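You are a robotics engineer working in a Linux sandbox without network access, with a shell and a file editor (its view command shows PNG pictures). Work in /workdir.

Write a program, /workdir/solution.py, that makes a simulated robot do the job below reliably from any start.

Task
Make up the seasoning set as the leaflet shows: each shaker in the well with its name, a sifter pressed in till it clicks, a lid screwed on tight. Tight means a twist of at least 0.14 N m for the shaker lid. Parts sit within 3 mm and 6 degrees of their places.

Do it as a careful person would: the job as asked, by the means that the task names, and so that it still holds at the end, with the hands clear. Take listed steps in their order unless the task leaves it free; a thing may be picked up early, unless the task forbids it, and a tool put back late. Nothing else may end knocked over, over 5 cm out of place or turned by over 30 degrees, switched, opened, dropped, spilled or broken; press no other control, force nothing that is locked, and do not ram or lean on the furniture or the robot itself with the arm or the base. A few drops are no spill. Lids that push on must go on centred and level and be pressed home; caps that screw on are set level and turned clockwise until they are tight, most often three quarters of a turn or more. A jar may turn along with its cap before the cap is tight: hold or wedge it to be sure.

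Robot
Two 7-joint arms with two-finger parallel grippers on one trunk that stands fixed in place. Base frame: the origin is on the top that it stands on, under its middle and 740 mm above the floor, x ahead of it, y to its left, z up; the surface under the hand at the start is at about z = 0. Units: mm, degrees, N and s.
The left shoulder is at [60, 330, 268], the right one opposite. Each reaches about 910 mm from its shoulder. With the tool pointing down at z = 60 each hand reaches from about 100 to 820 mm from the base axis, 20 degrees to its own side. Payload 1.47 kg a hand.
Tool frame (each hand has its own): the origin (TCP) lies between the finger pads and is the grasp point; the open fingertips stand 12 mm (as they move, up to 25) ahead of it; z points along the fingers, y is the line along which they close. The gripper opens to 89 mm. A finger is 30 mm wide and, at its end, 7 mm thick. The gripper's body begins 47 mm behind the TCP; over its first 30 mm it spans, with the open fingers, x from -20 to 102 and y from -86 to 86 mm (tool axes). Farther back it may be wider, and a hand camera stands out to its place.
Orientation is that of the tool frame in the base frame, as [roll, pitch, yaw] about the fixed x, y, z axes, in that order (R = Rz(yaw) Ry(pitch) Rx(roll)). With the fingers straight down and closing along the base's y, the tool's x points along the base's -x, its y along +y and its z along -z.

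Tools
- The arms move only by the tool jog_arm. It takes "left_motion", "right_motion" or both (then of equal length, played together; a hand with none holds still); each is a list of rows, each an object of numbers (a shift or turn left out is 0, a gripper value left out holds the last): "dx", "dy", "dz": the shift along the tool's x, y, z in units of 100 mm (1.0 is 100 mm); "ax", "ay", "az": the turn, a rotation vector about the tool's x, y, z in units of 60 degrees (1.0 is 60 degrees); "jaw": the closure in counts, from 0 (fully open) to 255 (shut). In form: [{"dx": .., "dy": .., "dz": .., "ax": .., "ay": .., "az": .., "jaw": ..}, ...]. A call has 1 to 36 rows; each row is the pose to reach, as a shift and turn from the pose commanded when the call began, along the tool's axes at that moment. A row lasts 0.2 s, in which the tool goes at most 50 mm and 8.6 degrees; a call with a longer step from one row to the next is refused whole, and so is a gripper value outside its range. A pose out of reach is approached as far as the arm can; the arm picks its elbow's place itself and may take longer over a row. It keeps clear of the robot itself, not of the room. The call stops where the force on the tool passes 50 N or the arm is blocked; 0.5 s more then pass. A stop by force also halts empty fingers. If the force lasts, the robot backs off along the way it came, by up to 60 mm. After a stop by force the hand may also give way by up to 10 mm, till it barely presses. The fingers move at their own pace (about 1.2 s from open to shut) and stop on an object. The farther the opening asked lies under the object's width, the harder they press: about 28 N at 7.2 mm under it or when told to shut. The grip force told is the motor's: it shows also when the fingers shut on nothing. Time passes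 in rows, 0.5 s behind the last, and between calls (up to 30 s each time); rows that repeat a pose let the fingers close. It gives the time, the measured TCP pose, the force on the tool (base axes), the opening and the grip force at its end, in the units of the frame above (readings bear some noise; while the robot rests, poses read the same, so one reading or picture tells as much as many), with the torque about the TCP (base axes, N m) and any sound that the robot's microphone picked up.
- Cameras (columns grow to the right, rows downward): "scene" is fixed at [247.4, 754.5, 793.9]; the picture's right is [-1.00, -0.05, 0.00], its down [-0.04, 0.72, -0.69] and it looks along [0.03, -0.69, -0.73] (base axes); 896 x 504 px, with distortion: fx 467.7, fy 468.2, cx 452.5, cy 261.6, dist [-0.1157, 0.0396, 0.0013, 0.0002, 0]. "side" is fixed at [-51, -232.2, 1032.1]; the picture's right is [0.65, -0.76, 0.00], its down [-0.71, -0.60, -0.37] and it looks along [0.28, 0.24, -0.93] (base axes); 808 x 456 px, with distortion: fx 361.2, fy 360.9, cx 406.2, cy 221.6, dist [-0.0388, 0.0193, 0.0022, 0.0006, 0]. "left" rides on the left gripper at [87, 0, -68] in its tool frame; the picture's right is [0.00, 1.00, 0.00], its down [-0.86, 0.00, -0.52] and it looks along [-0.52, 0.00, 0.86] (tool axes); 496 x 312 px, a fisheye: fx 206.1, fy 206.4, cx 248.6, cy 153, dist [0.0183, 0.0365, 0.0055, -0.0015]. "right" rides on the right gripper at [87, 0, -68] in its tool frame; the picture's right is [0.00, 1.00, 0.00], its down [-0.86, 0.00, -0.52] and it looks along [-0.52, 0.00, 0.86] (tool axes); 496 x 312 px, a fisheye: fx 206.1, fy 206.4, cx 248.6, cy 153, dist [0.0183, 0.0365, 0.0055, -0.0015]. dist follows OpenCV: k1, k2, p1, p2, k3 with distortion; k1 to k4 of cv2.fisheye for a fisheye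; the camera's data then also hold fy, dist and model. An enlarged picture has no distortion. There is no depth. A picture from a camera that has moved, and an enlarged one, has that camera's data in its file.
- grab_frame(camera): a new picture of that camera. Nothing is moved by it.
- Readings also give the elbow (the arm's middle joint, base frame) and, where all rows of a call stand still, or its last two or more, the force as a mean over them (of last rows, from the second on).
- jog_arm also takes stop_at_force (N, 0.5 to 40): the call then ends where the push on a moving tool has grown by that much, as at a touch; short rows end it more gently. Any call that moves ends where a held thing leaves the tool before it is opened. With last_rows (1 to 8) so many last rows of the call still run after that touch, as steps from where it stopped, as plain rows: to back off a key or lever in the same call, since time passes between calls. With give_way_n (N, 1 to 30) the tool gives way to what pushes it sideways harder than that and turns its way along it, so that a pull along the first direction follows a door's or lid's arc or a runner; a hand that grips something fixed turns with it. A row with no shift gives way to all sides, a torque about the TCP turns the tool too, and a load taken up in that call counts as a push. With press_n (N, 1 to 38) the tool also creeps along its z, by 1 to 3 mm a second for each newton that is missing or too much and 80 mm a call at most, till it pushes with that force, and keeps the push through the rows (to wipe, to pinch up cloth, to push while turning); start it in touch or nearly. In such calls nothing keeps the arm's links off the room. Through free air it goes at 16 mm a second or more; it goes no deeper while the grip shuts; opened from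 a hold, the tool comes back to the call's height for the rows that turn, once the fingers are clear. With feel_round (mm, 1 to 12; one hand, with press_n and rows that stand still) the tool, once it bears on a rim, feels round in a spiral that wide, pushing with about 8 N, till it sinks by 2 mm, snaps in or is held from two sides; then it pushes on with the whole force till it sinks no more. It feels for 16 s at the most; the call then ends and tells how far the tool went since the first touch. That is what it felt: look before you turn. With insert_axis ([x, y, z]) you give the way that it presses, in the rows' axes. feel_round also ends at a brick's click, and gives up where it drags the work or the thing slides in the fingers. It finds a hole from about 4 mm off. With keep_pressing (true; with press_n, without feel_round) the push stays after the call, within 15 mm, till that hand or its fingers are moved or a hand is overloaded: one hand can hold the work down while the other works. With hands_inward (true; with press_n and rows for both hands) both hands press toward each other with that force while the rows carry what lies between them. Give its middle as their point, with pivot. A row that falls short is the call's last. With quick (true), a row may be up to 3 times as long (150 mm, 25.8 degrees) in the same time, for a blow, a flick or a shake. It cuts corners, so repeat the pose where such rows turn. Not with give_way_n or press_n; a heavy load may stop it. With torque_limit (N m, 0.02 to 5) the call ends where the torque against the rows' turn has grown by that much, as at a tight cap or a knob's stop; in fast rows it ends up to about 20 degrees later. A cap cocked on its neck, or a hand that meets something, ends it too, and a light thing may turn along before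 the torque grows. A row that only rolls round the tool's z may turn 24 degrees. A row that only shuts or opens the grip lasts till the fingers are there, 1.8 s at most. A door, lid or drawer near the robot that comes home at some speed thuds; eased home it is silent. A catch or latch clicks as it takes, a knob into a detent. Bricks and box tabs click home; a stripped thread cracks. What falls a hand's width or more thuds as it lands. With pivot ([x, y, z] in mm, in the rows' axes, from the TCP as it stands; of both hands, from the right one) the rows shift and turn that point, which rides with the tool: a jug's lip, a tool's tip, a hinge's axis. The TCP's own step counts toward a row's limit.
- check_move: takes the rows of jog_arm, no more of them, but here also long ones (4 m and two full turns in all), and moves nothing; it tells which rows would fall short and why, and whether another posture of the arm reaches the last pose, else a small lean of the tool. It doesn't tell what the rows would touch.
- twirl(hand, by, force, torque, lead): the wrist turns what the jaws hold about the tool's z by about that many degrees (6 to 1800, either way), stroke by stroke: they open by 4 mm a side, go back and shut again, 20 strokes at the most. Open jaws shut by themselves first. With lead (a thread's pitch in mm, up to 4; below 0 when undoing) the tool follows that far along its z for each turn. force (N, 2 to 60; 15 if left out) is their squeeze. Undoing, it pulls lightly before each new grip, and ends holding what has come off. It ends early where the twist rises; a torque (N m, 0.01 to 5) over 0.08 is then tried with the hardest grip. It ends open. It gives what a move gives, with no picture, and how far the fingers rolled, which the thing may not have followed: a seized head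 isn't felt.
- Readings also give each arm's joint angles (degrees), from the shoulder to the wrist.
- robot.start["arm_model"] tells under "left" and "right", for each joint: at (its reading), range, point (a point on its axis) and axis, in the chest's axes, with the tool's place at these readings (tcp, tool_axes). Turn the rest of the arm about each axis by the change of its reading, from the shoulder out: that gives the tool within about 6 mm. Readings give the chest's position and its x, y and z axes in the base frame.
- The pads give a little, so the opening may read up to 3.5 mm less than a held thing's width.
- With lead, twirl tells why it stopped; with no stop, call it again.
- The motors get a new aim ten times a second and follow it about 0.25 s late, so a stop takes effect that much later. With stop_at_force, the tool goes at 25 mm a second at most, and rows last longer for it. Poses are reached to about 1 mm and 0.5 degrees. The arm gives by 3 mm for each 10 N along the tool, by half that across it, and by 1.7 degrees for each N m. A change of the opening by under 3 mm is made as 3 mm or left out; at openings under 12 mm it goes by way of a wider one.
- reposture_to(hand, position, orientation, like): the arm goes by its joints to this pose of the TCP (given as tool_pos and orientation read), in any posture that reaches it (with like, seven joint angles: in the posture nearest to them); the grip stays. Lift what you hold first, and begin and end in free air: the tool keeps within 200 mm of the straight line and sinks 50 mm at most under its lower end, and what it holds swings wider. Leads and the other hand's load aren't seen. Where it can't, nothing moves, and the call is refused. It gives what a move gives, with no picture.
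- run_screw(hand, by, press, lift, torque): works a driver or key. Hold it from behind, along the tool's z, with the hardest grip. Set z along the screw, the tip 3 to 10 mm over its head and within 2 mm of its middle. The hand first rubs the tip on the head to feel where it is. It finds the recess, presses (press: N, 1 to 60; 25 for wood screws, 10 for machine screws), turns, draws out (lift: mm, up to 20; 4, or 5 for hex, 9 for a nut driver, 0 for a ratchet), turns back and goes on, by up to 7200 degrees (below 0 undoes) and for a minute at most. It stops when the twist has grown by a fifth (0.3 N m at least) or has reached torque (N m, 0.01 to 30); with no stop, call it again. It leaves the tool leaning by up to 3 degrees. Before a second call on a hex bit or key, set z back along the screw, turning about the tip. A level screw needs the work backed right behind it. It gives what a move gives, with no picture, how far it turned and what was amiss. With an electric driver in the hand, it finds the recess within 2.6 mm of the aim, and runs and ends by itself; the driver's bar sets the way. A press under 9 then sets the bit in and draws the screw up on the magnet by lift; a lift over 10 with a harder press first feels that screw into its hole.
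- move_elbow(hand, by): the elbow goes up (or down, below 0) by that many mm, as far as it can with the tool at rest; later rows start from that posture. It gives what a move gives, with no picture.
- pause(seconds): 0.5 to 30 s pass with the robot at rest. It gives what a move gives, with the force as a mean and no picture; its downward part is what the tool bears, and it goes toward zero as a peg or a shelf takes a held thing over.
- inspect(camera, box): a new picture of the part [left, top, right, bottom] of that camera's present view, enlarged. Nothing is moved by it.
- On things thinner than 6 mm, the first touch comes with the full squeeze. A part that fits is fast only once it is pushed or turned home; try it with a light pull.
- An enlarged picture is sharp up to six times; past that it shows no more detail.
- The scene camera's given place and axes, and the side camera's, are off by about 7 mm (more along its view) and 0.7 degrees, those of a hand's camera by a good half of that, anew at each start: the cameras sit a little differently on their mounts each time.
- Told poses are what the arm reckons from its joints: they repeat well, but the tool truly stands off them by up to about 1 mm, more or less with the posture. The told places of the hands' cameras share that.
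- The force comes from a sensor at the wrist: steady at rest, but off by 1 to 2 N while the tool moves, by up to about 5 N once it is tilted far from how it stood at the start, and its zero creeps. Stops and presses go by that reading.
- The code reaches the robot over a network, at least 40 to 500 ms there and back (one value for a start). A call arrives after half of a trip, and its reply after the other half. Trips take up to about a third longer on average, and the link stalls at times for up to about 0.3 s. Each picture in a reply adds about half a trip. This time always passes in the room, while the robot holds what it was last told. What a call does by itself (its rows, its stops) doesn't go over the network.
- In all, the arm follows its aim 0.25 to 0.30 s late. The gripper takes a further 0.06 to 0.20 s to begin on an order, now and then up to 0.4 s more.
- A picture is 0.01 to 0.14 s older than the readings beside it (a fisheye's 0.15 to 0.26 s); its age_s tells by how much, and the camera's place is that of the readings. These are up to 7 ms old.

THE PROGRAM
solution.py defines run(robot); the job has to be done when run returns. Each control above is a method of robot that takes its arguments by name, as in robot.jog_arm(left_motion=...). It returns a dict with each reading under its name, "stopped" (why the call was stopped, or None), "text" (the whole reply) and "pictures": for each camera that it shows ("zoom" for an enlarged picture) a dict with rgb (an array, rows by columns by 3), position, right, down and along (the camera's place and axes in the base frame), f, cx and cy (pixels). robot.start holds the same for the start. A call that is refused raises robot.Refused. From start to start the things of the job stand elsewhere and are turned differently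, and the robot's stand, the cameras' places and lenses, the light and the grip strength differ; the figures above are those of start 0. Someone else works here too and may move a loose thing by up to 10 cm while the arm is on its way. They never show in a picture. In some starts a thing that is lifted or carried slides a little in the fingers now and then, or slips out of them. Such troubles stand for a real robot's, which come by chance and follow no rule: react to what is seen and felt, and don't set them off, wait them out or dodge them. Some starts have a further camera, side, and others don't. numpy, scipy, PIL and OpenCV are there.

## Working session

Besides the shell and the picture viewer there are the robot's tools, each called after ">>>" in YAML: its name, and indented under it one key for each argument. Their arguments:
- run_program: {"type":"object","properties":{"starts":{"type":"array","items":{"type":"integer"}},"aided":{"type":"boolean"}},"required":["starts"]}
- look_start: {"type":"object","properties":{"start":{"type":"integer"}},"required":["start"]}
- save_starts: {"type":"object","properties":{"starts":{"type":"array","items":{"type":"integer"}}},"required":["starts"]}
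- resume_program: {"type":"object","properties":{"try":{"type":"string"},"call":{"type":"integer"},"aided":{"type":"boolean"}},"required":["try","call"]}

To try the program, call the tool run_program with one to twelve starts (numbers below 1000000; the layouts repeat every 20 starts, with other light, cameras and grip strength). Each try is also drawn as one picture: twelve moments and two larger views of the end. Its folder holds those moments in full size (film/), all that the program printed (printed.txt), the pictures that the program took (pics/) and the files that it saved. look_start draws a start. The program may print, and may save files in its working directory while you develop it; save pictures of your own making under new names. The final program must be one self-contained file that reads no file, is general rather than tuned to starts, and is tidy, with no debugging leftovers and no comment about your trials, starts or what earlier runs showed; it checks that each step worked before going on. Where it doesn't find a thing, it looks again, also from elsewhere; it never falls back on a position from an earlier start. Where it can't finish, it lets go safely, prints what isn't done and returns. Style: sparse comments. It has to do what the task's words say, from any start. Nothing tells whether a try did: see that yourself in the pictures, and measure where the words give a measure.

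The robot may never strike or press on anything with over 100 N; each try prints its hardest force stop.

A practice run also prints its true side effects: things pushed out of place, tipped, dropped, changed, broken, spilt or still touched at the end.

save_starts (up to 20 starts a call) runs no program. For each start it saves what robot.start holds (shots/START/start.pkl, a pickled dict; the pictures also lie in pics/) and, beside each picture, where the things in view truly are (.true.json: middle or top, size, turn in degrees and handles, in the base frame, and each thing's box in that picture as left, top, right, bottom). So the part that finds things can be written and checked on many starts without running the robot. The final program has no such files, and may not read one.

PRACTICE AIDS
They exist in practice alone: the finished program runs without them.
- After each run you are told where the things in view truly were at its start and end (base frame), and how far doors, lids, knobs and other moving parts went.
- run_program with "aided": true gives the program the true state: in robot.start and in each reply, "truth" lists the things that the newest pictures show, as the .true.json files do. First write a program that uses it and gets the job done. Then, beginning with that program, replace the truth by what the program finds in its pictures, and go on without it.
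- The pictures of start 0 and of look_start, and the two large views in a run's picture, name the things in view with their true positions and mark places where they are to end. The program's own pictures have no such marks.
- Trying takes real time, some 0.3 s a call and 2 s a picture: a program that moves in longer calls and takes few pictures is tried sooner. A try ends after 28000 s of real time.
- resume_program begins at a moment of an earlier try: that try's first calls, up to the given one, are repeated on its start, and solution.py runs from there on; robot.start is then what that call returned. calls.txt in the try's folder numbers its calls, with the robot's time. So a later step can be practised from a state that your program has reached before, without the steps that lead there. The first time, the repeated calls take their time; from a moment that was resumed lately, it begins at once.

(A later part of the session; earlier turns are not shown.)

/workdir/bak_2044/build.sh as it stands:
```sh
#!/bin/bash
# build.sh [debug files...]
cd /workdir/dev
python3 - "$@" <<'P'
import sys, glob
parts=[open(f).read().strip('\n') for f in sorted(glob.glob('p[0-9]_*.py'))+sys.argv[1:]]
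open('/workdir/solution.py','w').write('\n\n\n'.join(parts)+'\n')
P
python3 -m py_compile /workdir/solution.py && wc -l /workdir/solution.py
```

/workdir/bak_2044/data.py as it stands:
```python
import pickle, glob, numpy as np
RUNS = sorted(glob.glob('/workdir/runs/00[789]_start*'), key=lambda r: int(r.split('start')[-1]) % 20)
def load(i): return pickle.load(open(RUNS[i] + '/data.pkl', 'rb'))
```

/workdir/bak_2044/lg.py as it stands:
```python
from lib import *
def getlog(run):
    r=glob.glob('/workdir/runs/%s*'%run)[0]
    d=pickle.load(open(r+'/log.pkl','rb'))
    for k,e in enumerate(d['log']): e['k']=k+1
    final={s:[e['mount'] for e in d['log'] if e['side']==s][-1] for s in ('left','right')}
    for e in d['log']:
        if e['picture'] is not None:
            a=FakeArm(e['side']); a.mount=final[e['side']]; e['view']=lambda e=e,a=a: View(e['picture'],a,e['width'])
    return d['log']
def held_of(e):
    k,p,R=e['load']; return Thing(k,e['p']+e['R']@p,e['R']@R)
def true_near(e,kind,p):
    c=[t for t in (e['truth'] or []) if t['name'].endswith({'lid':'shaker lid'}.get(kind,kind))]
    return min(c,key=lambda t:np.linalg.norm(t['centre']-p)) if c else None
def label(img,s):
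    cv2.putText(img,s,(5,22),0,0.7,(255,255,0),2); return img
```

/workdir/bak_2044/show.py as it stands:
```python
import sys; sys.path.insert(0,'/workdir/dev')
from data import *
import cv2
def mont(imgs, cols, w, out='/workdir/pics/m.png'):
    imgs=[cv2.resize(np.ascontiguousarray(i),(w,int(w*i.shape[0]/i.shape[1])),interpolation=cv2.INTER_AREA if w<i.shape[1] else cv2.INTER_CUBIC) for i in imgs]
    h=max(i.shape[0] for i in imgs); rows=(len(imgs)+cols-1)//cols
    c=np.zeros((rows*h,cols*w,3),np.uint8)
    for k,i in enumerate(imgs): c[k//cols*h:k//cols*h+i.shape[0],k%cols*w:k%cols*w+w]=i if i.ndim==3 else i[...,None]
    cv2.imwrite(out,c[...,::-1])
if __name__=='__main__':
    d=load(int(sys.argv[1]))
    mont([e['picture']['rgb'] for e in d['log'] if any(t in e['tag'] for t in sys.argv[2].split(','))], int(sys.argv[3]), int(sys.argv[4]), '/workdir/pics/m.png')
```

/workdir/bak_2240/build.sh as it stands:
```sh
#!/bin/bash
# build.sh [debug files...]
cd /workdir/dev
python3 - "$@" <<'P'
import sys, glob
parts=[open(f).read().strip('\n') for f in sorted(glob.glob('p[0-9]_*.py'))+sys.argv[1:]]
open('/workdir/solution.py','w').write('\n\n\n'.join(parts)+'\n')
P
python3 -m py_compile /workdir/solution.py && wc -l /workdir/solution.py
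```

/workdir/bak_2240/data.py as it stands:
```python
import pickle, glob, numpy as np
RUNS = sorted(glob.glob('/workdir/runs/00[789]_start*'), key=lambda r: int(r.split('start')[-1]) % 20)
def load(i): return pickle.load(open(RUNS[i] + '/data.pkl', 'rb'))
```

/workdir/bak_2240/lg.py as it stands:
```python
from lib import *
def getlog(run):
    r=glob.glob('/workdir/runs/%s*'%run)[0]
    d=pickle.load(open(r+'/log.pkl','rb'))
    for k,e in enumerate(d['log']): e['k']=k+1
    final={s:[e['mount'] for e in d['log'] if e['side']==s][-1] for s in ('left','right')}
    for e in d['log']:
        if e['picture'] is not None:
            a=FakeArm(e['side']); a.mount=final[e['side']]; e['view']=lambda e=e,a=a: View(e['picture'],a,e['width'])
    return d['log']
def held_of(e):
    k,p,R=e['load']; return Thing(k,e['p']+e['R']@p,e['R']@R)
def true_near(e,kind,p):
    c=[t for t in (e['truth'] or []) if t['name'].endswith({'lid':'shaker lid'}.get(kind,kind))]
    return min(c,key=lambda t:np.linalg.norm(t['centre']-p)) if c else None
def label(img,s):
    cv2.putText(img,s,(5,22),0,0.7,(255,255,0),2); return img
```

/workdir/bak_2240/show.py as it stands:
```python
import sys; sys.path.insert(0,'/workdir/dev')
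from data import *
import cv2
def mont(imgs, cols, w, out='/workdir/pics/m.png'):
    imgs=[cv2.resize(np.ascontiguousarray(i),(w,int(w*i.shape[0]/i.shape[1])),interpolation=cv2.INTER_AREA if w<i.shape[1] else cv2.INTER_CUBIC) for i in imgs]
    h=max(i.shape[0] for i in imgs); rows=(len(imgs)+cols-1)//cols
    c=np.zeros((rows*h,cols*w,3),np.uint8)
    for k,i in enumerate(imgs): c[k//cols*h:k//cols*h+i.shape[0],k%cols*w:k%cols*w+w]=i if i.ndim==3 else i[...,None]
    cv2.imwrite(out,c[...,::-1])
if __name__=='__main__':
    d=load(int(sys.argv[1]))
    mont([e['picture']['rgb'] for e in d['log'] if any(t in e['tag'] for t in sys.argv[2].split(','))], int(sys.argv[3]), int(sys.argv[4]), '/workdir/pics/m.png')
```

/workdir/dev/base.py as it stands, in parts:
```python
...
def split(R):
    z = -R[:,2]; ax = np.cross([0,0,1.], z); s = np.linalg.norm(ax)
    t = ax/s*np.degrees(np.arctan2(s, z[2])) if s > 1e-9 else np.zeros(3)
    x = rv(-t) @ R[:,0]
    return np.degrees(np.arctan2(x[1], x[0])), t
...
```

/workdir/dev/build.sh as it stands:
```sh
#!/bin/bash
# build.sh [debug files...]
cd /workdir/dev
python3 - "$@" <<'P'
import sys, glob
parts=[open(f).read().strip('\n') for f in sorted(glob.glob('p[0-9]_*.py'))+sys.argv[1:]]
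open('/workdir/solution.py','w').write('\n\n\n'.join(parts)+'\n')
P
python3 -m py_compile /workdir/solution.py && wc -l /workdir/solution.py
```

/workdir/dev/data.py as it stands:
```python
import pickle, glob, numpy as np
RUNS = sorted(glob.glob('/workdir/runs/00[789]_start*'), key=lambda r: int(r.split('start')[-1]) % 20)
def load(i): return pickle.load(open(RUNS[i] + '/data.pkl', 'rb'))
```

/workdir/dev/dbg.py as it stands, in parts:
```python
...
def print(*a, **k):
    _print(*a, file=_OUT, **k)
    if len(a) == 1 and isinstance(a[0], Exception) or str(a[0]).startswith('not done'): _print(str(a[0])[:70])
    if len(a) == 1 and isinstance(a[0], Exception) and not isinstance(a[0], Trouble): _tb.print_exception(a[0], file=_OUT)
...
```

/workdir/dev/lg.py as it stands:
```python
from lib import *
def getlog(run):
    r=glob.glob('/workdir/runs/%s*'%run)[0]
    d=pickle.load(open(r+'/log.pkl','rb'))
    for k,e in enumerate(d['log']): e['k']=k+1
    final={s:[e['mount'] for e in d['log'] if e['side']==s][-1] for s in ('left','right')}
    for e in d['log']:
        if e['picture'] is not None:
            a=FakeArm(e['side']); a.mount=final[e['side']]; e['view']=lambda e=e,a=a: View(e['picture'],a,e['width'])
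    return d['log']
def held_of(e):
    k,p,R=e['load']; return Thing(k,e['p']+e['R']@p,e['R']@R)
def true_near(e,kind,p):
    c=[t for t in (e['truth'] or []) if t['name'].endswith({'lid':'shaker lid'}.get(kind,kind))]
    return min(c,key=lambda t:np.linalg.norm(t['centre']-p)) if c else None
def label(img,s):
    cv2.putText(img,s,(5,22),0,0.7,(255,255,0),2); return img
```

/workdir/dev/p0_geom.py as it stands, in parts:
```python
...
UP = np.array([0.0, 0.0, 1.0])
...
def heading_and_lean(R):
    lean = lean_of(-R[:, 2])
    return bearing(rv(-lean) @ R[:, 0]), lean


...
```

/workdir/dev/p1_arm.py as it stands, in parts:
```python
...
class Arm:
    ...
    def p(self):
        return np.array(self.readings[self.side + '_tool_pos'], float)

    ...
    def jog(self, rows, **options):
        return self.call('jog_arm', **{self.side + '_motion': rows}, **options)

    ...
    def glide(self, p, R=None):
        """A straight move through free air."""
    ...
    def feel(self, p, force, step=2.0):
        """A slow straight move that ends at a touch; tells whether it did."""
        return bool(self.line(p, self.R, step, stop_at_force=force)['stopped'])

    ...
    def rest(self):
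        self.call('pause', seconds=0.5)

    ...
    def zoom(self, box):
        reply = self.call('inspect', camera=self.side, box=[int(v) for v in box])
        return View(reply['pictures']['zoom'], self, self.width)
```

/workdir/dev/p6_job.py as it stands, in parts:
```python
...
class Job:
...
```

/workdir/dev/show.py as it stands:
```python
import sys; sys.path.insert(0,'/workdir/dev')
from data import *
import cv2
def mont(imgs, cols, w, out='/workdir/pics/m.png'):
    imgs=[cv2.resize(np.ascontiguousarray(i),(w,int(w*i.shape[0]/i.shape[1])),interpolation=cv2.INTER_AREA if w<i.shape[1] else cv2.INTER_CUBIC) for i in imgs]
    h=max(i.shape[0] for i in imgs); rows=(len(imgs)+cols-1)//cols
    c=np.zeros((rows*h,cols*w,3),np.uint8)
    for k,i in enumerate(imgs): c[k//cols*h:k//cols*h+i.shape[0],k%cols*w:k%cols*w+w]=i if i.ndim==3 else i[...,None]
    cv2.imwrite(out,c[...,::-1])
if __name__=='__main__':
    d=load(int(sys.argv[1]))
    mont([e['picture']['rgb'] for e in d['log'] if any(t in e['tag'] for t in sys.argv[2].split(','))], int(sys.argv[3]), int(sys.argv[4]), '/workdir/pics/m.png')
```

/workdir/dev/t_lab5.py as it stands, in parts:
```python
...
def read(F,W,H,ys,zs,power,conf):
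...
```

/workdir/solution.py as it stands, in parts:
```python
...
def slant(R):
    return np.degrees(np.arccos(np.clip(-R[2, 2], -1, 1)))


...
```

```bash
cd /workdir/dev; sed -n '570,660p' ../runs/045_start373/calls.txt | awk '{printf "%s:%s:%s ",$1,$2,substr($4,1,4)}'; echo; cat > /tmp/m.py <<'E'
import sys,glob,cv2,numpy as np
from show import mont
run,a,b=sys.argv[1],int(sys.argv[2]),int(sys.argv[3])
fs=sorted((int(f.split('/')[-1].split('_')[0]),f) for f in glob.glob('/workdir/runs/%s/pics/*zoom.png'%run))
im=[]
for k,f in fs:
    if a<=k<=b:
        i=cv2.imread(f)[...,::-1].copy(); i=np.clip(i*1.5,0,255).astype(np.uint8); cv2.putText(i,str(k),(5,30),0,1,(255,255,0),2); im.append(i)
print(len(im)); mont(im,int(sys.argv[4]),int(sys.argv[5]))
E
PYTHONPATH=.:$PYTHONPATH python3 /tmp/m.py 045_start373 600 680 4 330
```

```text
570:869.8:jog_ 571:871.5:jog_ 572:879.9:repo 573:881.2:repo 574:882.4:paus 575:882.6:insp 576:885.4:repo 577:886.6:paus 578:886.8:insp 579:890.5:repo 580:892.5:repo 581:893.6:paus 582:895.0:jog_ 583:895.1:insp 584:898.4:jog_ 585:899.7:jog_ 586:901.2:jog_ 587:902.1:jog_ 588:903.6:jog_ 589:905.8:repo 590:907.0:repo 591:908.4:repo 592:910.7:repo 593:911.9:paus 594:912.1:insp 595:912.9:insp 596:915.3:jog_ 597:917.2:jog_ 598:918.1:jog_ 599:919.0:jog_ 600:920.0:jog_ 601:920.9:jog_ 602:923.0:jog_ 603:924.9:jog_ 604:926.8:jog_ 605:929.2:repo 606:931.4:repo 607:932.6:paus 608:932.8:insp 609:933.5:insp 610:936.3:repo 611:939.0:repo 612:941.1:repo 613:942.2:paus 614:942.4:insp 615:944.9:repo 616:946.1:paus 617:946.3:insp 618:949.3:repo 619:951.7:repo 620:954.0:repo 621:955.1:paus 622:955.3:insp 623:956.3:insp 624:958.8:repo 625:961.2:repo 626:963.7:repo 627:964.9:paus 628:965.1:insp 629:967.6:repo 630:968.8:paus 631:969.0:insp 632:971.3:repo 633:973.2:repo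 634:975.0:repo 635:976.2:paus 636:976.4:insp 637:977.2:insp 638:979.1:repo 639:981.0:repo 640:982.1:paus 641:982.3:insp 642:984.9:repo 643:986.0:paus 644:986.2:insp 645:989.5:repo 646:991.5:repo 647:992.7:paus 648:993.9:jog_ 649:995.2:jog_ 650:996.9:jog_ 651:1004.2:repo 652:1005.4:paus 653:1005.6:insp 654:1008.4:repo 655:1009.6:paus 656:1009.8:insp 657:1012.6:repo 658:1014.2:repo 659:1015.7:repo 660:1017.0:repo 
13
```

View /workdir/pics/m.png

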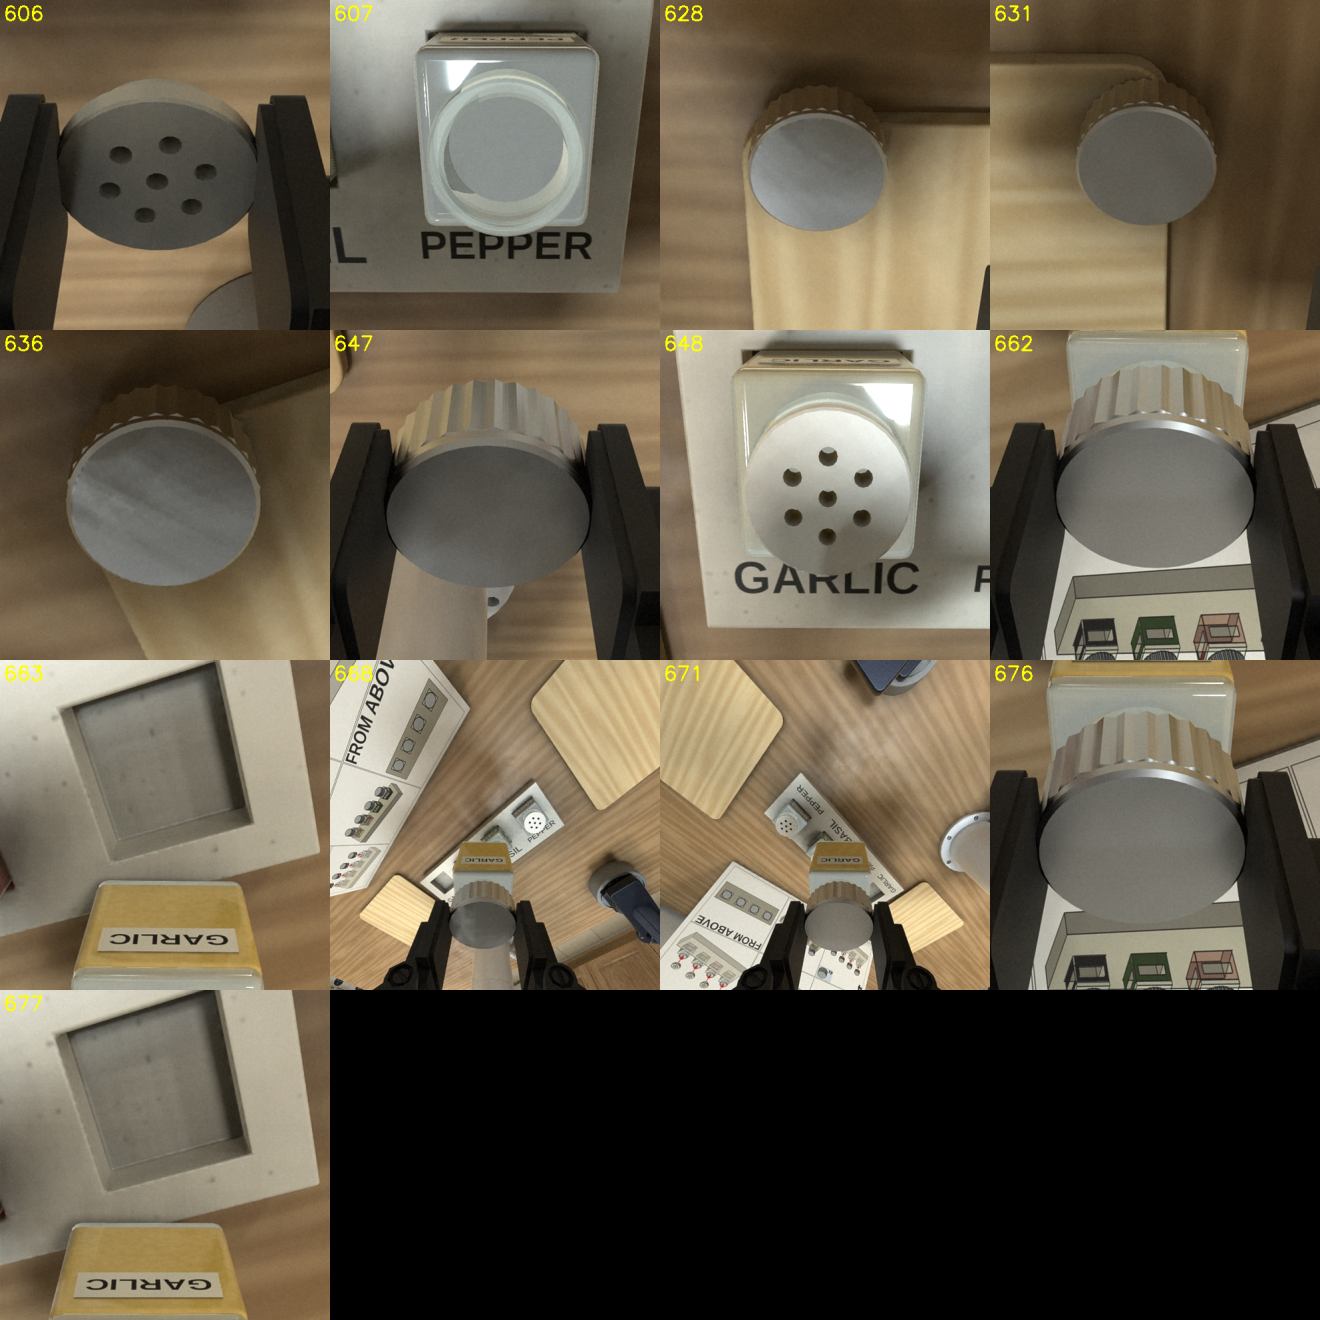

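```bash
cd /workdir/dev; cat > x_probe.py <<'E'
# ======== probe
def run(robot):
    job = Job(robot)
    arm = min(job.arms, key=lambda a: a.p[2])
    def say(tag):
        r = arm.readings
        print(tag, arm.side, arm.p, 'lean', heading_and_lean(arm.R)[1].round(1), 'head', round(heading_and_lean(arm.R)[0]), 'w', arm.width, 'F', r[arm.side + '_wrist_force'], 'T', r[arm.side + '_wrist_torque'], r['stopped'], arm.heard,
              [(t['name'][-9:], t['centre'], t['tilt']) for t in r.get('truth') or [] if np.linalg.norm(np.subtract(t['centre'], arm.p)[:2]) < 15])
    def look():
        arm.zoom((180, 90, 320, 230))
    say('start'); top = arm.p
    for _ in range(3): arm.rest(); say('rest')
    look(); say('over')
    arm.feel(top - 22 * UP, 3.5, 1.5); say('felt'); look(); say('  ')
    arm.jog([{}] * 6, press_n=6); say('pressed'); look(); say('  ')
    arm.glide(top)
    for _ in range(3): arm.rest(); say('rest')
    look(); say('lifted')
E
./build.sh x_probe.py
```

```text
1884 /workdir/solution.py
```

>>> resume_program:
  try: "045_start373"
  call: 601
  aided: true

```text
start 373: the program crashed; ended at 921 s after 0 calls; force stops 0; side effects: se lid2 is still touched; picture: runs/046_start373/film.png
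truly, at the start (base frame, mm): seasoning block middle [259.0, 155.0, 15.0], turned -93.0 degrees; garlic shaker middle [417.0, 511.0, 21.0], turned 93.0 degrees; paprika shaker middle [203.0, 575.0, 21.0], turned 0.0 degrees; basil shaker middle [299.0, 354.0, 46.0], turned 113.0 degrees; pepper shaker middle [259.0, 464.0, 46.0], turned -101.0 degrees; sifter middle [80.0, 10.0, 6.0], turned -82.0 degrees; sifter middle [203.0, -165.0, 16.0], turned 90.0 degrees; sifter middle [292.0, -78.0, 16.0], turned -77.0 degrees; sifter middle [285.0, -142.0, 16.0], turned -134.0 degrees; shaker lid middle [169.0, -241.0, 20.0], turned -156.0 degrees; shaker lid middle [271.0, -254.0, 20.0], turned 161.0 degrees; shaker lid middle [378.0, -80.0, 20.0], turned 80.0 degrees; shaker lid middle [362.0, -214.0, 20.0], turned 100.0 degrees; seasoning set leaflet middle [513.0, 227.0, 133.0], turned -83.0 degrees; lid board middle [275.0, -165.0, 5.0], turned -90.0 degrees; shaker board middle [270.0, 430.0, 5.0], turned -90.0 degrees
truly, at the end (base frame, mm): seasoning block middle [259.0, 155.0, 15.0], turned -93.0 degrees; garlic shaker middle [277.0, 266.0, 46.0], turned 86.0 degrees; paprika shaker middle [273.0, 191.0, 46.0], turned -4.0 degrees; basil shaker middle [269.0, 116.0, 46.0], turned 177.0 degrees; pepper shaker middle [265.0, 42.0, 46.0], turned 177.0 degrees; sifter middle [265.0, 42.0, 81.0], turned -18.0 degrees; sifter middle [273.0, 191.0, 81.0], turned 87.0 degrees; sifter middle [277.0, 266.0, 81.0], turned -124.0 degrees; sifter middle [269.0, 116.0, 81.0], turned 11.0 degrees; shaker lid middle [169.0, -241.0, 20.0], turned -156.0 degrees; shaker lid middle [271.0, -254.0, 20.0], turned 161.0 degrees; shaker lid middle [278.0, 266.0, 99.0], turned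 102.0 degrees; shaker lid middle [362.0, -214.0, 20.0], turned 100.0 degrees; shaker board middle [270.0, 430.0, 5.0], turned -90.0 degrees; seasoning set leaflet middle [513.0, 227.0, 133.0], turned -83.0 degrees; basil plant middle [575.0, -461.0, 125.0], turned -90.0 degrees
Traceback (most recent call last):
  File "solution.py", line 1869, in run
    job = Job(robot)
  File "solution.py", line 1310, in __init__
    self.left, self.right = self.arms = [Arm(robot, side, readings) for side in ('left', 'right')]
                                         ~~~^^^^^^^^^^^^^^^^^^^^^^^
  File "solution.py", line 317, in __init__
    self.lens = robot.start['pictures'][side]
                ~~~~~~~~~~~~~~~~~~~~~~~^^^^^^
KeyError: 'left'
```

```bash
cd /workdir/dev; sed -i "s/^    job = Job(robot)/    robot.start['pictures'] = {'left': None, 'right': None}; job = Job(robot)/" x_probe.py; ./build.sh x_probe.py
```

```text
1884 /workdir/solution.py
```

>>> resume_program:
  try: "045_start373"
  call: 601
  aided: true

```text
start 373: the program ran to its end; ended at 935 s after 13 calls; force stops 0; side effects: se lid2 is still touched; picture: runs/047_start373/film.png
truly, at the start (base frame, mm): seasoning block middle [259.0, 155.0, 15.0], turned -93.0 degrees; garlic shaker middle [417.0, 511.0, 21.0], turned 93.0 degrees; paprika shaker middle [203.0, 575.0, 21.0], turned 0.0 degrees; basil shaker middle [299.0, 354.0, 46.0], turned 113.0 degrees; pepper shaker middle [259.0, 464.0, 46.0], turned -101.0 degrees; sifter middle [80.0, 10.0, 6.0], turned -82.0 degrees; sifter middle [203.0, -165.0, 16.0], turned 90.0 degrees; sifter middle [292.0, -78.0, 16.0], turned -77.0 degrees; sifter middle [285.0, -142.0, 16.0], turned -134.0 degrees; shaker lid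 middle [169.0, -241.0, 20.0], turned -156.0 degrees; shaker lid middle [271.0, -254.0, 20.0], turned 161.0 degrees; shaker lid middle [378.0, -80.0, 20.0], turned 80.0 degrees; shaker lid middle [362.0, -214.0, 20.0], turned 100.0 degrees; seasoning set leaflet middle [513.0, 227.0, 133.0], turned -83.0 degrees; lid board middle [275.0, -165.0, 5.0], turned -90.0 degrees; shaker board middle [270.0, 430.0, 5.0], turned -90.0 degrees
truly, at the end (base frame, mm): seasoning block middle [259.0, 155.0, 15.0], turned -93.0 degrees; garlic shaker middle [277.0, 266.0, 57.0], turned 87.0 degrees; paprika shaker middle [273.0, 191.0, 46.0], turned -4.0 degrees; basil shaker middle [269.0, 116.0, 46.0], turned 177.0 degrees; pepper shaker middle [265.0, 42.0, 46.0], turned 177.0 degrees; sifter middle [265.0, 42.0, 81.0], turned -18.0 degrees; sifter middle [273.0, 191.0, 81.0], turned 87.0 degrees; sifter middle [269.0, 116.0, 81.0], turned 11.0 degrees; shaker lid middle [169.0, -241.0, 20.0], turned -156.0 degrees; shaker lid middle [271.0, -254.0, 20.0], turned 161.0 degrees; shaker lid middle [277.0, 266.0, 97.0], turned 101.0 degrees; shaker lid middle [362.0, -214.0, 20.0], turned 100.0 degrees; shaker board middle [270.0, 430.0, 5.0], turned -90.0 degrees; seasoning set leaflet middle [513.0, 227.0, 133.0], turned -83.0 degrees; basil plant middle [575.0, -461.0, 125.0], turned -90.0 degrees; lid board middle [275.0, -165.0, 5.0], turned -90.0 degrees
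', [278.0, 266.0, 99.0], 0)]
rest left [277.5 266.1 119.3] lean [ 0.2 -0.4  0. ] head -3 w 40.3 F [0.5, 0.6, -0.3] T [-0.09, 0.08, 0.01] None  [('ic shaker', [277.0, 266.0, 46.0], 0), ('sifter', [277.0, 266.0, 81.0], 0), ('haker lid', [278.0, 266.0, 99.0], 0)]
over left [277.5 266.1 119.3] lean [ 0.2 -0.4  0. ] head -3 w 40.3 F [0.5, 0.6, -0.3] T [-0.09, 0.08, 0.01] None  [('ic shaker', [277.0, 266.0, 46.0], 0), ('sifter', [277.0, 266.0, 81.0], 0), ('haker lid', [278.0, 266.0, 99.0], 0)]
felt left [277.3 265.9 105.8] lean [ 0.1 -0.3  0. ] head -3 w 40.3 F [0.3, 0.8, 0.4] T [-0.09, 0.11, 0.01] stopped in row 12 (left hand): the force on the tool changed by as much as was asked; the commanded pose now lies on the row's line, as far along as the tool got  [('ic shaker', [278.0, 266.0, 46.0], 0), ('sifter', [278.0, 266.0, 81.0], 0), ('haker lid', [278.0, 266.0, 86.0], 0)]
   left [277.3 265.9 105.8] lean [ 0.1 -0.3  0. ] head -3 w 40.3 F [0.3, 0.8, 0.4] T [-0.09, 0.11, 0.01] None  [('ic shaker', [278.0, 266.0, 46.0], 0), ('sifter', [278.0, 266.0, 81.0], 0), ('haker lid', [278.0, 266.0, 86.0], 0)]
pressed left [277.6 265.8 105.8] lean [ 0.2 -0.3  0. ] head -3 w 40.3 F [-2.1, 1.7, 5.2] T [-0.1, 0.13, 0.02] None  [('ic shaker', [278.0, 266.0, 46.0], 0), ('sifter', [278.0, 266.0, 81.0], 0), ('haker lid', [278.0, 266.0, 86.0], 0)]
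   left [277.6 265.8 105.8] lean [ 0.2 -0.3  0. ] head -3 w 40.3 F [-2.1, 1.7, 5.2] T [-0.1, 0.13, 0.02] None  [('ic shaker', [278.0, 266.0, 46.0], 0), ('sifter', [278.0, 266.0, 81.0], 0), ('haker lid', [278.0, 266.0, 86.0], 0)]
rest left [276.6 266.4 116.6] lean [ 0.2 -0.4  0. ] head -3 w 40.3 F [0.4, 0.7, -1.9] T [-0.11, 0.06, 0.01] None  [('ic shaker', [277.0, 267.0, 57.0], 0), ('sifter', [277.0, 266.0, 92.0], 0), ('haker lid', [277.0, 266.0, 97.0], 0)]
rest left [276.7 266.6 116.9] lean [ 0.2 -0.4  0. ] head -3 w 40.3 F [0.2, 0.7, -2.0] T [-0.1, 0.04, 0.01] None  [('ic shaker', [277.0, 266.0, 57.0], 0), ('sifter', [277.0, 266.0, 92.0], 0), ('haker lid', [277.0, 266.0, 97.0], 0)]
rest left [276.7 266.6 116.9] lean [ 0.2 -0.4  0. ] head -3 w 40.3 F [0.5, 0.7, -2.2] T [-0.1, 0.07, 0.02] None  [('ic shaker', [277.0, 266.0, 57.0], 0), ('sifter', [277.0, 266.0, 92.0], 0), ('haker lid', [277.0, 266.0, 97.0], 0)]
lifted left [276.7 266.6 116.9] lean [ 0.2 -0.4  0. ] head -3 w 40.3 F [0.5, 0.7, -2.2] T [-0.1, 0.07, 0.02] None  [('ic shaker', [277.0, 266.0, 57.0], 0), ('sifter', [277.0, 266.0, 92.0], 0), ('haker lid', [277.0, 266.0, 97.0], 0)]
```

```bash
cd /workdir/dev; python3 - <<'E'
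s=open('x_probe.py').read()
i=s.index("    say('start')")
s=s[:i]+"""    say('start'); print(robot.start['text'][-300:])
    look(); say('look')
    arm.rest(); look(); say('rest')
    arm.jog([{}] * 6, press_n=6); look(); say('pressed')
    top = arm.p
    for dz in (6, 14):
        arm.glide(top + dz * UP); arm.rest(); look(); say('lifted')
"""
open('x_probe.py','w').write(s)
E
./build.sh x_probe.py
```

```text
1883 /workdir/solution.py
```

>>> resume_program:
  try: "045_start373"
  call: 602
  aided: true

```text
start 373: the program ran to its end; ended at 932 s after 11 calls; force stops 0; side effects: se lid2 is still touched; picture: runs/048_start373/film.png
truly, at the start (base frame, mm): seasoning block middle [259.0, 155.0, 15.0], turned -93.0 degrees; garlic shaker middle [417.0, 511.0, 21.0], turned 93.0 degrees; paprika shaker middle [203.0, 575.0, 21.0], turned 0.0 degrees; basil shaker middle [299.0, 354.0, 46.0], turned 113.0 degrees; pepper shaker middle [259.0, 464.0, 46.0], turned -101.0 degrees; sifter middle [80.0, 10.0, 6.0], turned -82.0 degrees; sifter middle [203.0, -165.0, 16.0], turned 90.0 degrees; sifter middle [292.0, -78.0, 16.0], turned -77.0 degrees; sifter middle [285.0, -142.0, 16.0], turned -134.0 degrees; shaker lid middle [169.0, -241.0, 20.0], turned -156.0 degrees; shaker lid middle [271.0, -254.0, 20.0], turned 161.0 degrees; shaker lid middle [378.0, -80.0, 20.0], turned 80.0 degrees; shaker lid middle [362.0, -214.0, 20.0], turned 100.0 degrees; seasoning set leaflet middle [513.0, 227.0, 133.0], turned -83.0 degrees; lid board middle [275.0, -165.0, 5.0], turned -90.0 degrees; shaker board middle [270.0, 430.0, 5.0], turned -90.0 degrees
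truly, at the end (base frame, mm): seasoning block middle [259.0, 155.0, 15.0], turned -93.0 degrees; garlic shaker middle [278.0, 266.0, 60.0], turned 87.0 degrees; paprika shaker middle [273.0, 191.0, 46.0], turned -4.0 degrees; basil shaker middle [269.0, 116.0, 46.0], turned 177.0 degrees; pepper shaker middle [265.0, 42.0, 46.0], turned 177.0 degrees; sifter middle [265.0, 42.0, 81.0], turned -18.0 degrees; sifter middle [273.0, 191.0, 81.0], turned 87.0 degrees; sifter middle [269.0, 116.0, 81.0], turned 11.0 degrees; shaker lid middle [169.0, -241.0, 20.0], turned -156.0 degrees; shaker lid middle [271.0, -254.0, 20.0], turned 161.0 degrees; shaker lid middle [278.0, 266.0, 100.0], turned 102.0 degrees; shaker lid middle [362.0, -214.0, 20.0], turned 100.0 degrees; shaker board middle [270.0, 430.0, 5.0], turned -90.0 degrees; seasoning set leaflet middle [513.0, 227.0, 133.0], turned -83.0 degrees; basil plant middle [575.0, -461.0, 125.0], turned -90.0 degrees; lid board middle [275.0, -165.0, 5.0], turned -90.0 degrees
start left [277.7 266.  114.3] lean [ 0.2 -0.4  0. ] head -3 w 40.3 F [0.2, 0.7, -0.6] T [-0.09, 0.06, 0.01] stopped in row 5 (left hand): the force on the tool changed by as much as was asked; the commanded pose now lies on the row's line, as far along as the tool got  [('ic shaker', [277.0, 266.0, 46.0], 0), ('sifter', [277.0, 266.0, 81.0], 0), ('haker lid', [278.0, 266.0, 94.0], 0)]
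n about the tool's z of: [240.0, -210.0]
chest position: [0.1, -0.0, 268.0]
chest axes: [[1.0, 0.0, 0.0], [0.0, 1.0, 0.0], [0.0, 0.0, 1.0]]
stopped in row 5 (left hand): the force on the tool changed by as much as was asked; the commanded pose now lies on the row's line, as far along as the tool got
look left [277.7 266.  114.3] lean [ 0.2 -0.4  0. ] head -3 w 40.3 F [0.2, 0.7, -0.6] T [-0.09, 0.06, 0.01] None  [('ic shaker', [277.0, 266.0, 46.0], 0), ('sifter', [277.0, 266.0, 81.0], 0), ('haker lid', [278.0, 266.0, 94.0], 0)]
rest left [277.7 266.  114.4] lean [ 0.2 -0.4  0. ] head -3 w 40.3 F [0.0, 0.7, -0.6] T [-0.09, 0.05, 0.01] None  [('ic shaker', [277.0, 266.0, 46.0], 0), ('sifter', [277.0, 266.0, 81.0], 0), ('haker lid', [278.0, 266.0, 94.0], 0)]
pressed left [277.8 265.8 105.6] lean [ 0.2 -0.4  0. ] head -3 w 40.3 F [-2.2, 2.1, 7.1] T [-0.02, 0.08, 0.02] None  [('ic shaker', [278.0, 266.0, 46.0], 0), ('sifter', [278.0, 266.0, 81.0], 0), ('haker lid', [278.0, 266.0, 86.0], 0)]
lifted left [278.  266.2 108.9] lean [ 0.2 -0.3  0. ] head -3 w 40.3 F [0.1, 0.8, -2.1] T [-0.1, 0.06, 0.02] None  [('ic shaker', [278.0, 266.0, 49.0], 0), ('sifter', [278.0, 266.0, 84.0], 0), ('haker lid', [278.0, 266.0, 89.0], 0)]
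lifted left [277.6 265.6 119.5] lean [ 0.2 -0.4  0. ] head -3 w 40.3 F [0.3, 1.0, -2.1] T [-0.06, 0.05, 0.01] None  [('ic shaker', [278.0, 266.0, 60.0], 0), ('sifter', [278.0, 266.0, 94.0], 0), ('haker lid', [278.0, 266.0, 100.0], 0)]
```

>>> resume_program:
  try: "045_start373"
  call: 603
  aided: true

```text
start 373: the program ran to its end; ended at 934 s after 12 calls; force stops 0; side effects: se lid2 is still touched; picture: runs/049_start373/film.png
truly, at the start (base frame, mm): seasoning block middle [259.0, 155.0, 15.0], turned -93.0 degrees; garlic shaker middle [417.0, 511.0, 21.0], turned 93.0 degrees; paprika shaker middle [203.0, 575.0, 21.0], turned 0.0 degrees; basil shaker middle [299.0, 354.0, 46.0], turned 113.0 degrees; pepper shaker middle [259.0, 464.0, 46.0], turned -101.0 degrees; sifter middle [80.0, 10.0, 6.0], turned -82.0 degrees; sifter middle [203.0, -165.0, 16.0], turned 90.0 degrees; sifter middle [292.0, -78.0, 16.0], turned -77.0 degrees; sifter middle [285.0, -142.0, 16.0], turned -134.0 degrees; shaker lid middle [169.0, -241.0, 20.0], turned -156.0 degrees; shaker lid middle [271.0, -254.0, 20.0], turned 161.0 degrees; shaker lid middle [378.0, -80.0, 20.0], turned 80.0 degrees; shaker lid middle [362.0, -214.0, 20.0], turned 100.0 degrees; seasoning set leaflet middle [513.0, 227.0, 133.0], turned -83.0 degrees; lid board middle [275.0, -165.0, 5.0], turned -90.0 degrees; shaker board middle [270.0, 430.0, 5.0], turned -90.0 degrees
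truly, at the end (base frame, mm): seasoning block middle [259.0, 155.0, 15.0], turned -93.0 degrees; garlic shaker middle [278.0, 266.0, 60.0], turned 87.0 degrees; paprika shaker middle [273.0, 191.0, 46.0], turned -4.0 degrees; basil shaker middle [269.0, 116.0, 46.0], turned 177.0 degrees; pepper shaker middle [265.0, 42.0, 46.0], turned 177.0 degrees; sifter middle [265.0, 42.0, 81.0], turned -18.0 degrees; sifter middle [273.0, 191.0, 81.0], turned 87.0 degrees; sifter middle [269.0, 116.0, 81.0], turned 11.0 degrees; shaker lid middle [169.0, -241.0, 20.0], turned -156.0 degrees; shaker lid middle [271.0, -254.0, 20.0], turned 161.0 degrees; shaker lid middle [279.0, 266.0, 100.0], turned 102.0 degrees; shaker lid middle [362.0, -214.0, 20.0], turned 100.0 degrees; shaker board middle [270.0, 430.0, 5.0], turned -90.0 degrees; seasoning set leaflet middle [513.0, 227.0, 133.0], turned -83.0 degrees; basil plant middle [575.0, -461.0, 125.0], turned -90.0 degrees; lid board middle [275.0, -165.0, 5.0], turned -90.0 degrees
start left [277.8 265.8 105.9] lean [ 0.2 -0.2  0. ] head -3 w 40.3 F [-3.6, 1.9, 7.7] T [-0.1, 0.21, 0.04] None  [('ic shaker', [278.0, 266.0, 46.0], 0), ('sifter', [278.0, 266.0, 81.0], 0), ('haker lid', [278.0, 266.0, 86.0], 0)]

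right_gripper_force: 0.1
right_joint angles: [3.5, -18.9, 0.9, 124.2, 0.5, 74.8, -15.9]
right_elbow: [15.0, -331.9, 562.2]
left joints allow a turn about the tool's z of: [240.0, -190.0]
chest position: [0.1, -0.0, 268.0]
chest axes: [[1.0, 0.0, 0.0001], [0.0, 1.0, 0.0001], [-0.0001, -0.0001, 1.0]]
look left [277.8 265.8 105.9] lean [ 0.2 -0.2  0. ] head -3 w 40.3 F [-3.6, 1.9, 7.7] T [-0.1, 0.21, 0.04] None  [('ic shaker', [278.0, 266.0, 46.0], 0), ('sifter', [278.0, 266.0, 81.0], 0), ('haker lid', [278.0, 266.0, 86.0], 0)]
rest left [277.8 265.7 105.8] lean [ 0.2 -0.2  0. ] head -3 w 40.3 F [-3.6, 1.7, 7.5] T [-0.1, 0.18, 0.05] None  [('ic shaker', [278.0, 266.0, 46.0], 0), ('sifter', [278.0, 266.0, 81.0], 0), ('haker lid', [278.0, 266.0, 86.0], 0)]
pressed left [277.8 265.7 105.9] lean [ 0.2 -0.2  0. ] head -3 w 40.3 F [-3.0, 1.3, 5.5] T [-0.07, 0.15, 0.04] None  [('ic shaker', [278.0, 266.0, 46.0], 0), ('sifter', [278.0, 266.0, 81.0], 0), ('haker lid', [278.0, 266.0, 86.0], 0)]
lifted left [278.5 266.  113.2] lean [ 0.1 -0.1  0. ] head -3 w 40.3 F [0.1, 0.7, -1.6] T [-0.12, 0.1, 0.01] None  [('ic shaker', [278.0, 266.0, 53.0], 1), ('sifter', [279.0, 266.0, 88.0], 1), ('haker lid', [279.0, 266.0, 93.0], 1)]
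lifted left [278.  265.7 119.6] lean [ 0.2 -0.1  0. ] head -3 w 40.3 F [0.1, 0.5, -2.0] T [-0.05, 0.01, 0.0] None  [('ic shaker', [278.0, 266.0, 60.0], 1), ('sifter', [278.0, 266.0, 94.0], 1), ('haker lid', [279.0, 266.0, 99.0], 1)]
```

```bash
cd /workdir/dev; cp ../bak_1200/solution_tidy3.py ../solution.py; cat > /tmp/a.py <<'E'
from lg import *
import collections
W=collections.defaultdict(list); S=[]
for r in sorted(glob.glob('/workdir/runs/04[13]_*'))+sorted(glob.glob('/workdir/runs/03[56]_*')):
    try: L=pickle.load(open(r+'/log.pkl','rb'))['log']
    except Exception as e: continue
    for k,e in enumerate(L):
        if e['where'].endswith('fetch/glide') and e['load'] is not None and slant(e['R'])<70:
            j=k
            while L[j]['control']!='pause': j-=1
            W[e['load'][0]].append(L[j]['force'][2]-e['force'][2])
        if k and L[k-1]['load'] is not None and L[k-1]['side']==e['side'] and 'left the tool' in (e['stopped'] or '') :
            S.append((r[-12:],k+1,L[k-1]['load'][0],e['where'][-40:],L[k-1]['p'].round(),e['p'].round()))
for k,v in W.items(): print(k,len(v),np.percentile(v,[0,1,5,50,95,99,100]).round(2))
for s in S[:50]: print(*s)
E
PYTHONPATH=.:$PYTHONPATH python3 /tmp/a.py; ls ../runs/045_start369/pics | grep png | sed 's/_.*//' | sort -n | awk '$1>330 && $1<640' | tr '\n' ' '
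```

```text
shaker 274 [-0.2   0.    0.96  1.45  1.8   2.1   2.3 ]
sifter 273 [-0.8  -0.4  -0.3   0.2   0.6   0.76  1.  ]
lid 174 [-0.2 -0.2 -0.1  0.3  0.7  0.8  1. ]
041_start350 598 sifter seek/look/go/travel/swing [365. 162. 137.] [365. 162. 137.]
036_start341 355 sifter seek/look_round/look/go/travel [326. 185. 136.] [326. 185. 136.]
334 338 342 355 358 361 366 371 374 378 391 392 419 422 427 440 441 465 468 474 485 486 510 513 518 532 535 538 543 548 553 559 562 574 575 578 579 582 583 587 588 592 593 596 597 603 604 608 609 614 615 618 619 628 631 637 
```

```bash
cd /workdir/dev; PYTHONPATH=.:$PYTHONPATH python3 /tmp/m.py 045_start369 370 530 7 190
```

```text
18
```

View /workdir/pics/m.png

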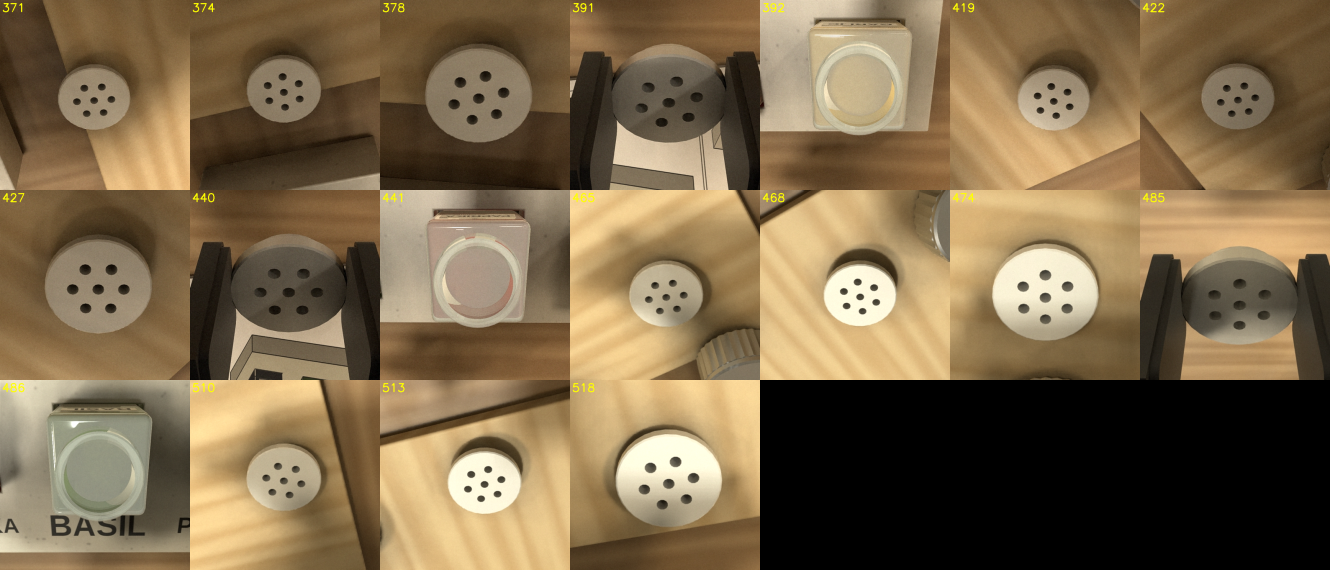

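```bash
cd /workdir/dev; PYTHONPATH=.:$PYTHONPATH python3 /tmp/m.py 045_start369 530 590 5 260; python3 - <<'E'
import json
for k in (518,532,535,538,543,548,553,559):
    d=json.load(open('/workdir/runs/045_start369/pics/%d_zoom.json'%k)); print(k,d.get('position'),d.get('along'))
E
awk '$1>490 && $1<580 {printf "%s:%s:%s ",$1,$2,substr($4,1,4)}' ../runs/045_start369/calls.txt
```

```text
16
518 [276.4, -134.1, 173.4] [0.51, -0.1021, -0.8541]
532 [337.3, -145.5, 311.0] [-0.257, 0.4495, -0.8555]
535 [402.0, 94.8, 311.1] [-0.4506, -0.2582, -0.8546]
538 [161.7, 158.7, 311.4] [0.2611, -0.4462, -0.8561]
543 [80.2, -38.7, 311.3] [0.5022, 0.1366, -0.8538]
548 [114.4, -87.0, 219.3] [0.37, -0.364, -0.8547]
553 [164.2, -194.3, 246.7] [0.1369, 0.1389, -0.9808]
559 [146.3, 51.1, 244.7] [0.451, 0.2608, -0.8535]
491:681.9:repo 492:684.5:repo 493:685.4:repo 494:686.5:paus 495:686.6:insp 496:698.5:repo 497:699.7:repo 498:700.8:paus 499:700.9:insp 500:703.8:repo 501:706.4:repo 502:708.8:repo 503:709.9:paus 504:710.2:insp 505:713.7:repo 506:716.0:repo 507:718.3:repo 508:720.6:repo 509:721.6:paus 510:721.7:insp 511:724.4:repo 512:725.5:paus 513:725.6:insp 514:729.0:repo 515:730.1:repo 516:731.3:repo 517:732.4:repo 518:733.5:paus 519:734.7:repo 520:736.6:repo 521:737.8:repo 522:738.9:repo 523:739.9:paus 524:740.0:insp 525:740.1:insp 526:743.2:repo 527:744.3:paus 528:744.4:insp 529:744.5:insp 530:745.8:repo 531:746.9:paus 532:746.9:insp 533:747.0:insp 534:749.1:repo 535:751.2:repo 536:752.3:paus 537:752.3:insp 538:752.5:insp 539:753.9:repo 540:755.4:repo 541:756.5:paus 542:756.5:insp 543:756.6:insp 544:758.8:repo 545:759.9:paus 546:760.0:insp 547:760.1:insp 548:761.9:repo 549:762.9:paus 550:764.8:repo 551:766.9:repo 552:768.0:paus 553:768.0:insp 554:768.2:insp 555:769.8:repo 556:771.4:repo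 557:772.4:paus 558:772.5:insp 559:772.6:insp 560:774.6:repo 561:775.6:repo 562:776.7:paus 563:776.8:insp 564:776.9:insp 565:779.2:repo 566:780.3:paus 567:780.4:insp 568:780.5:insp 569:811.6:repo 570:813.4:repo 571:814.4:repo 572:815.5:paus 573:817.4:repo 574:819.3:repo 575:820.4:paus 576:820.4:insp 577:821.8:repo 578:822.9:paus 579:822.9:insp 
```

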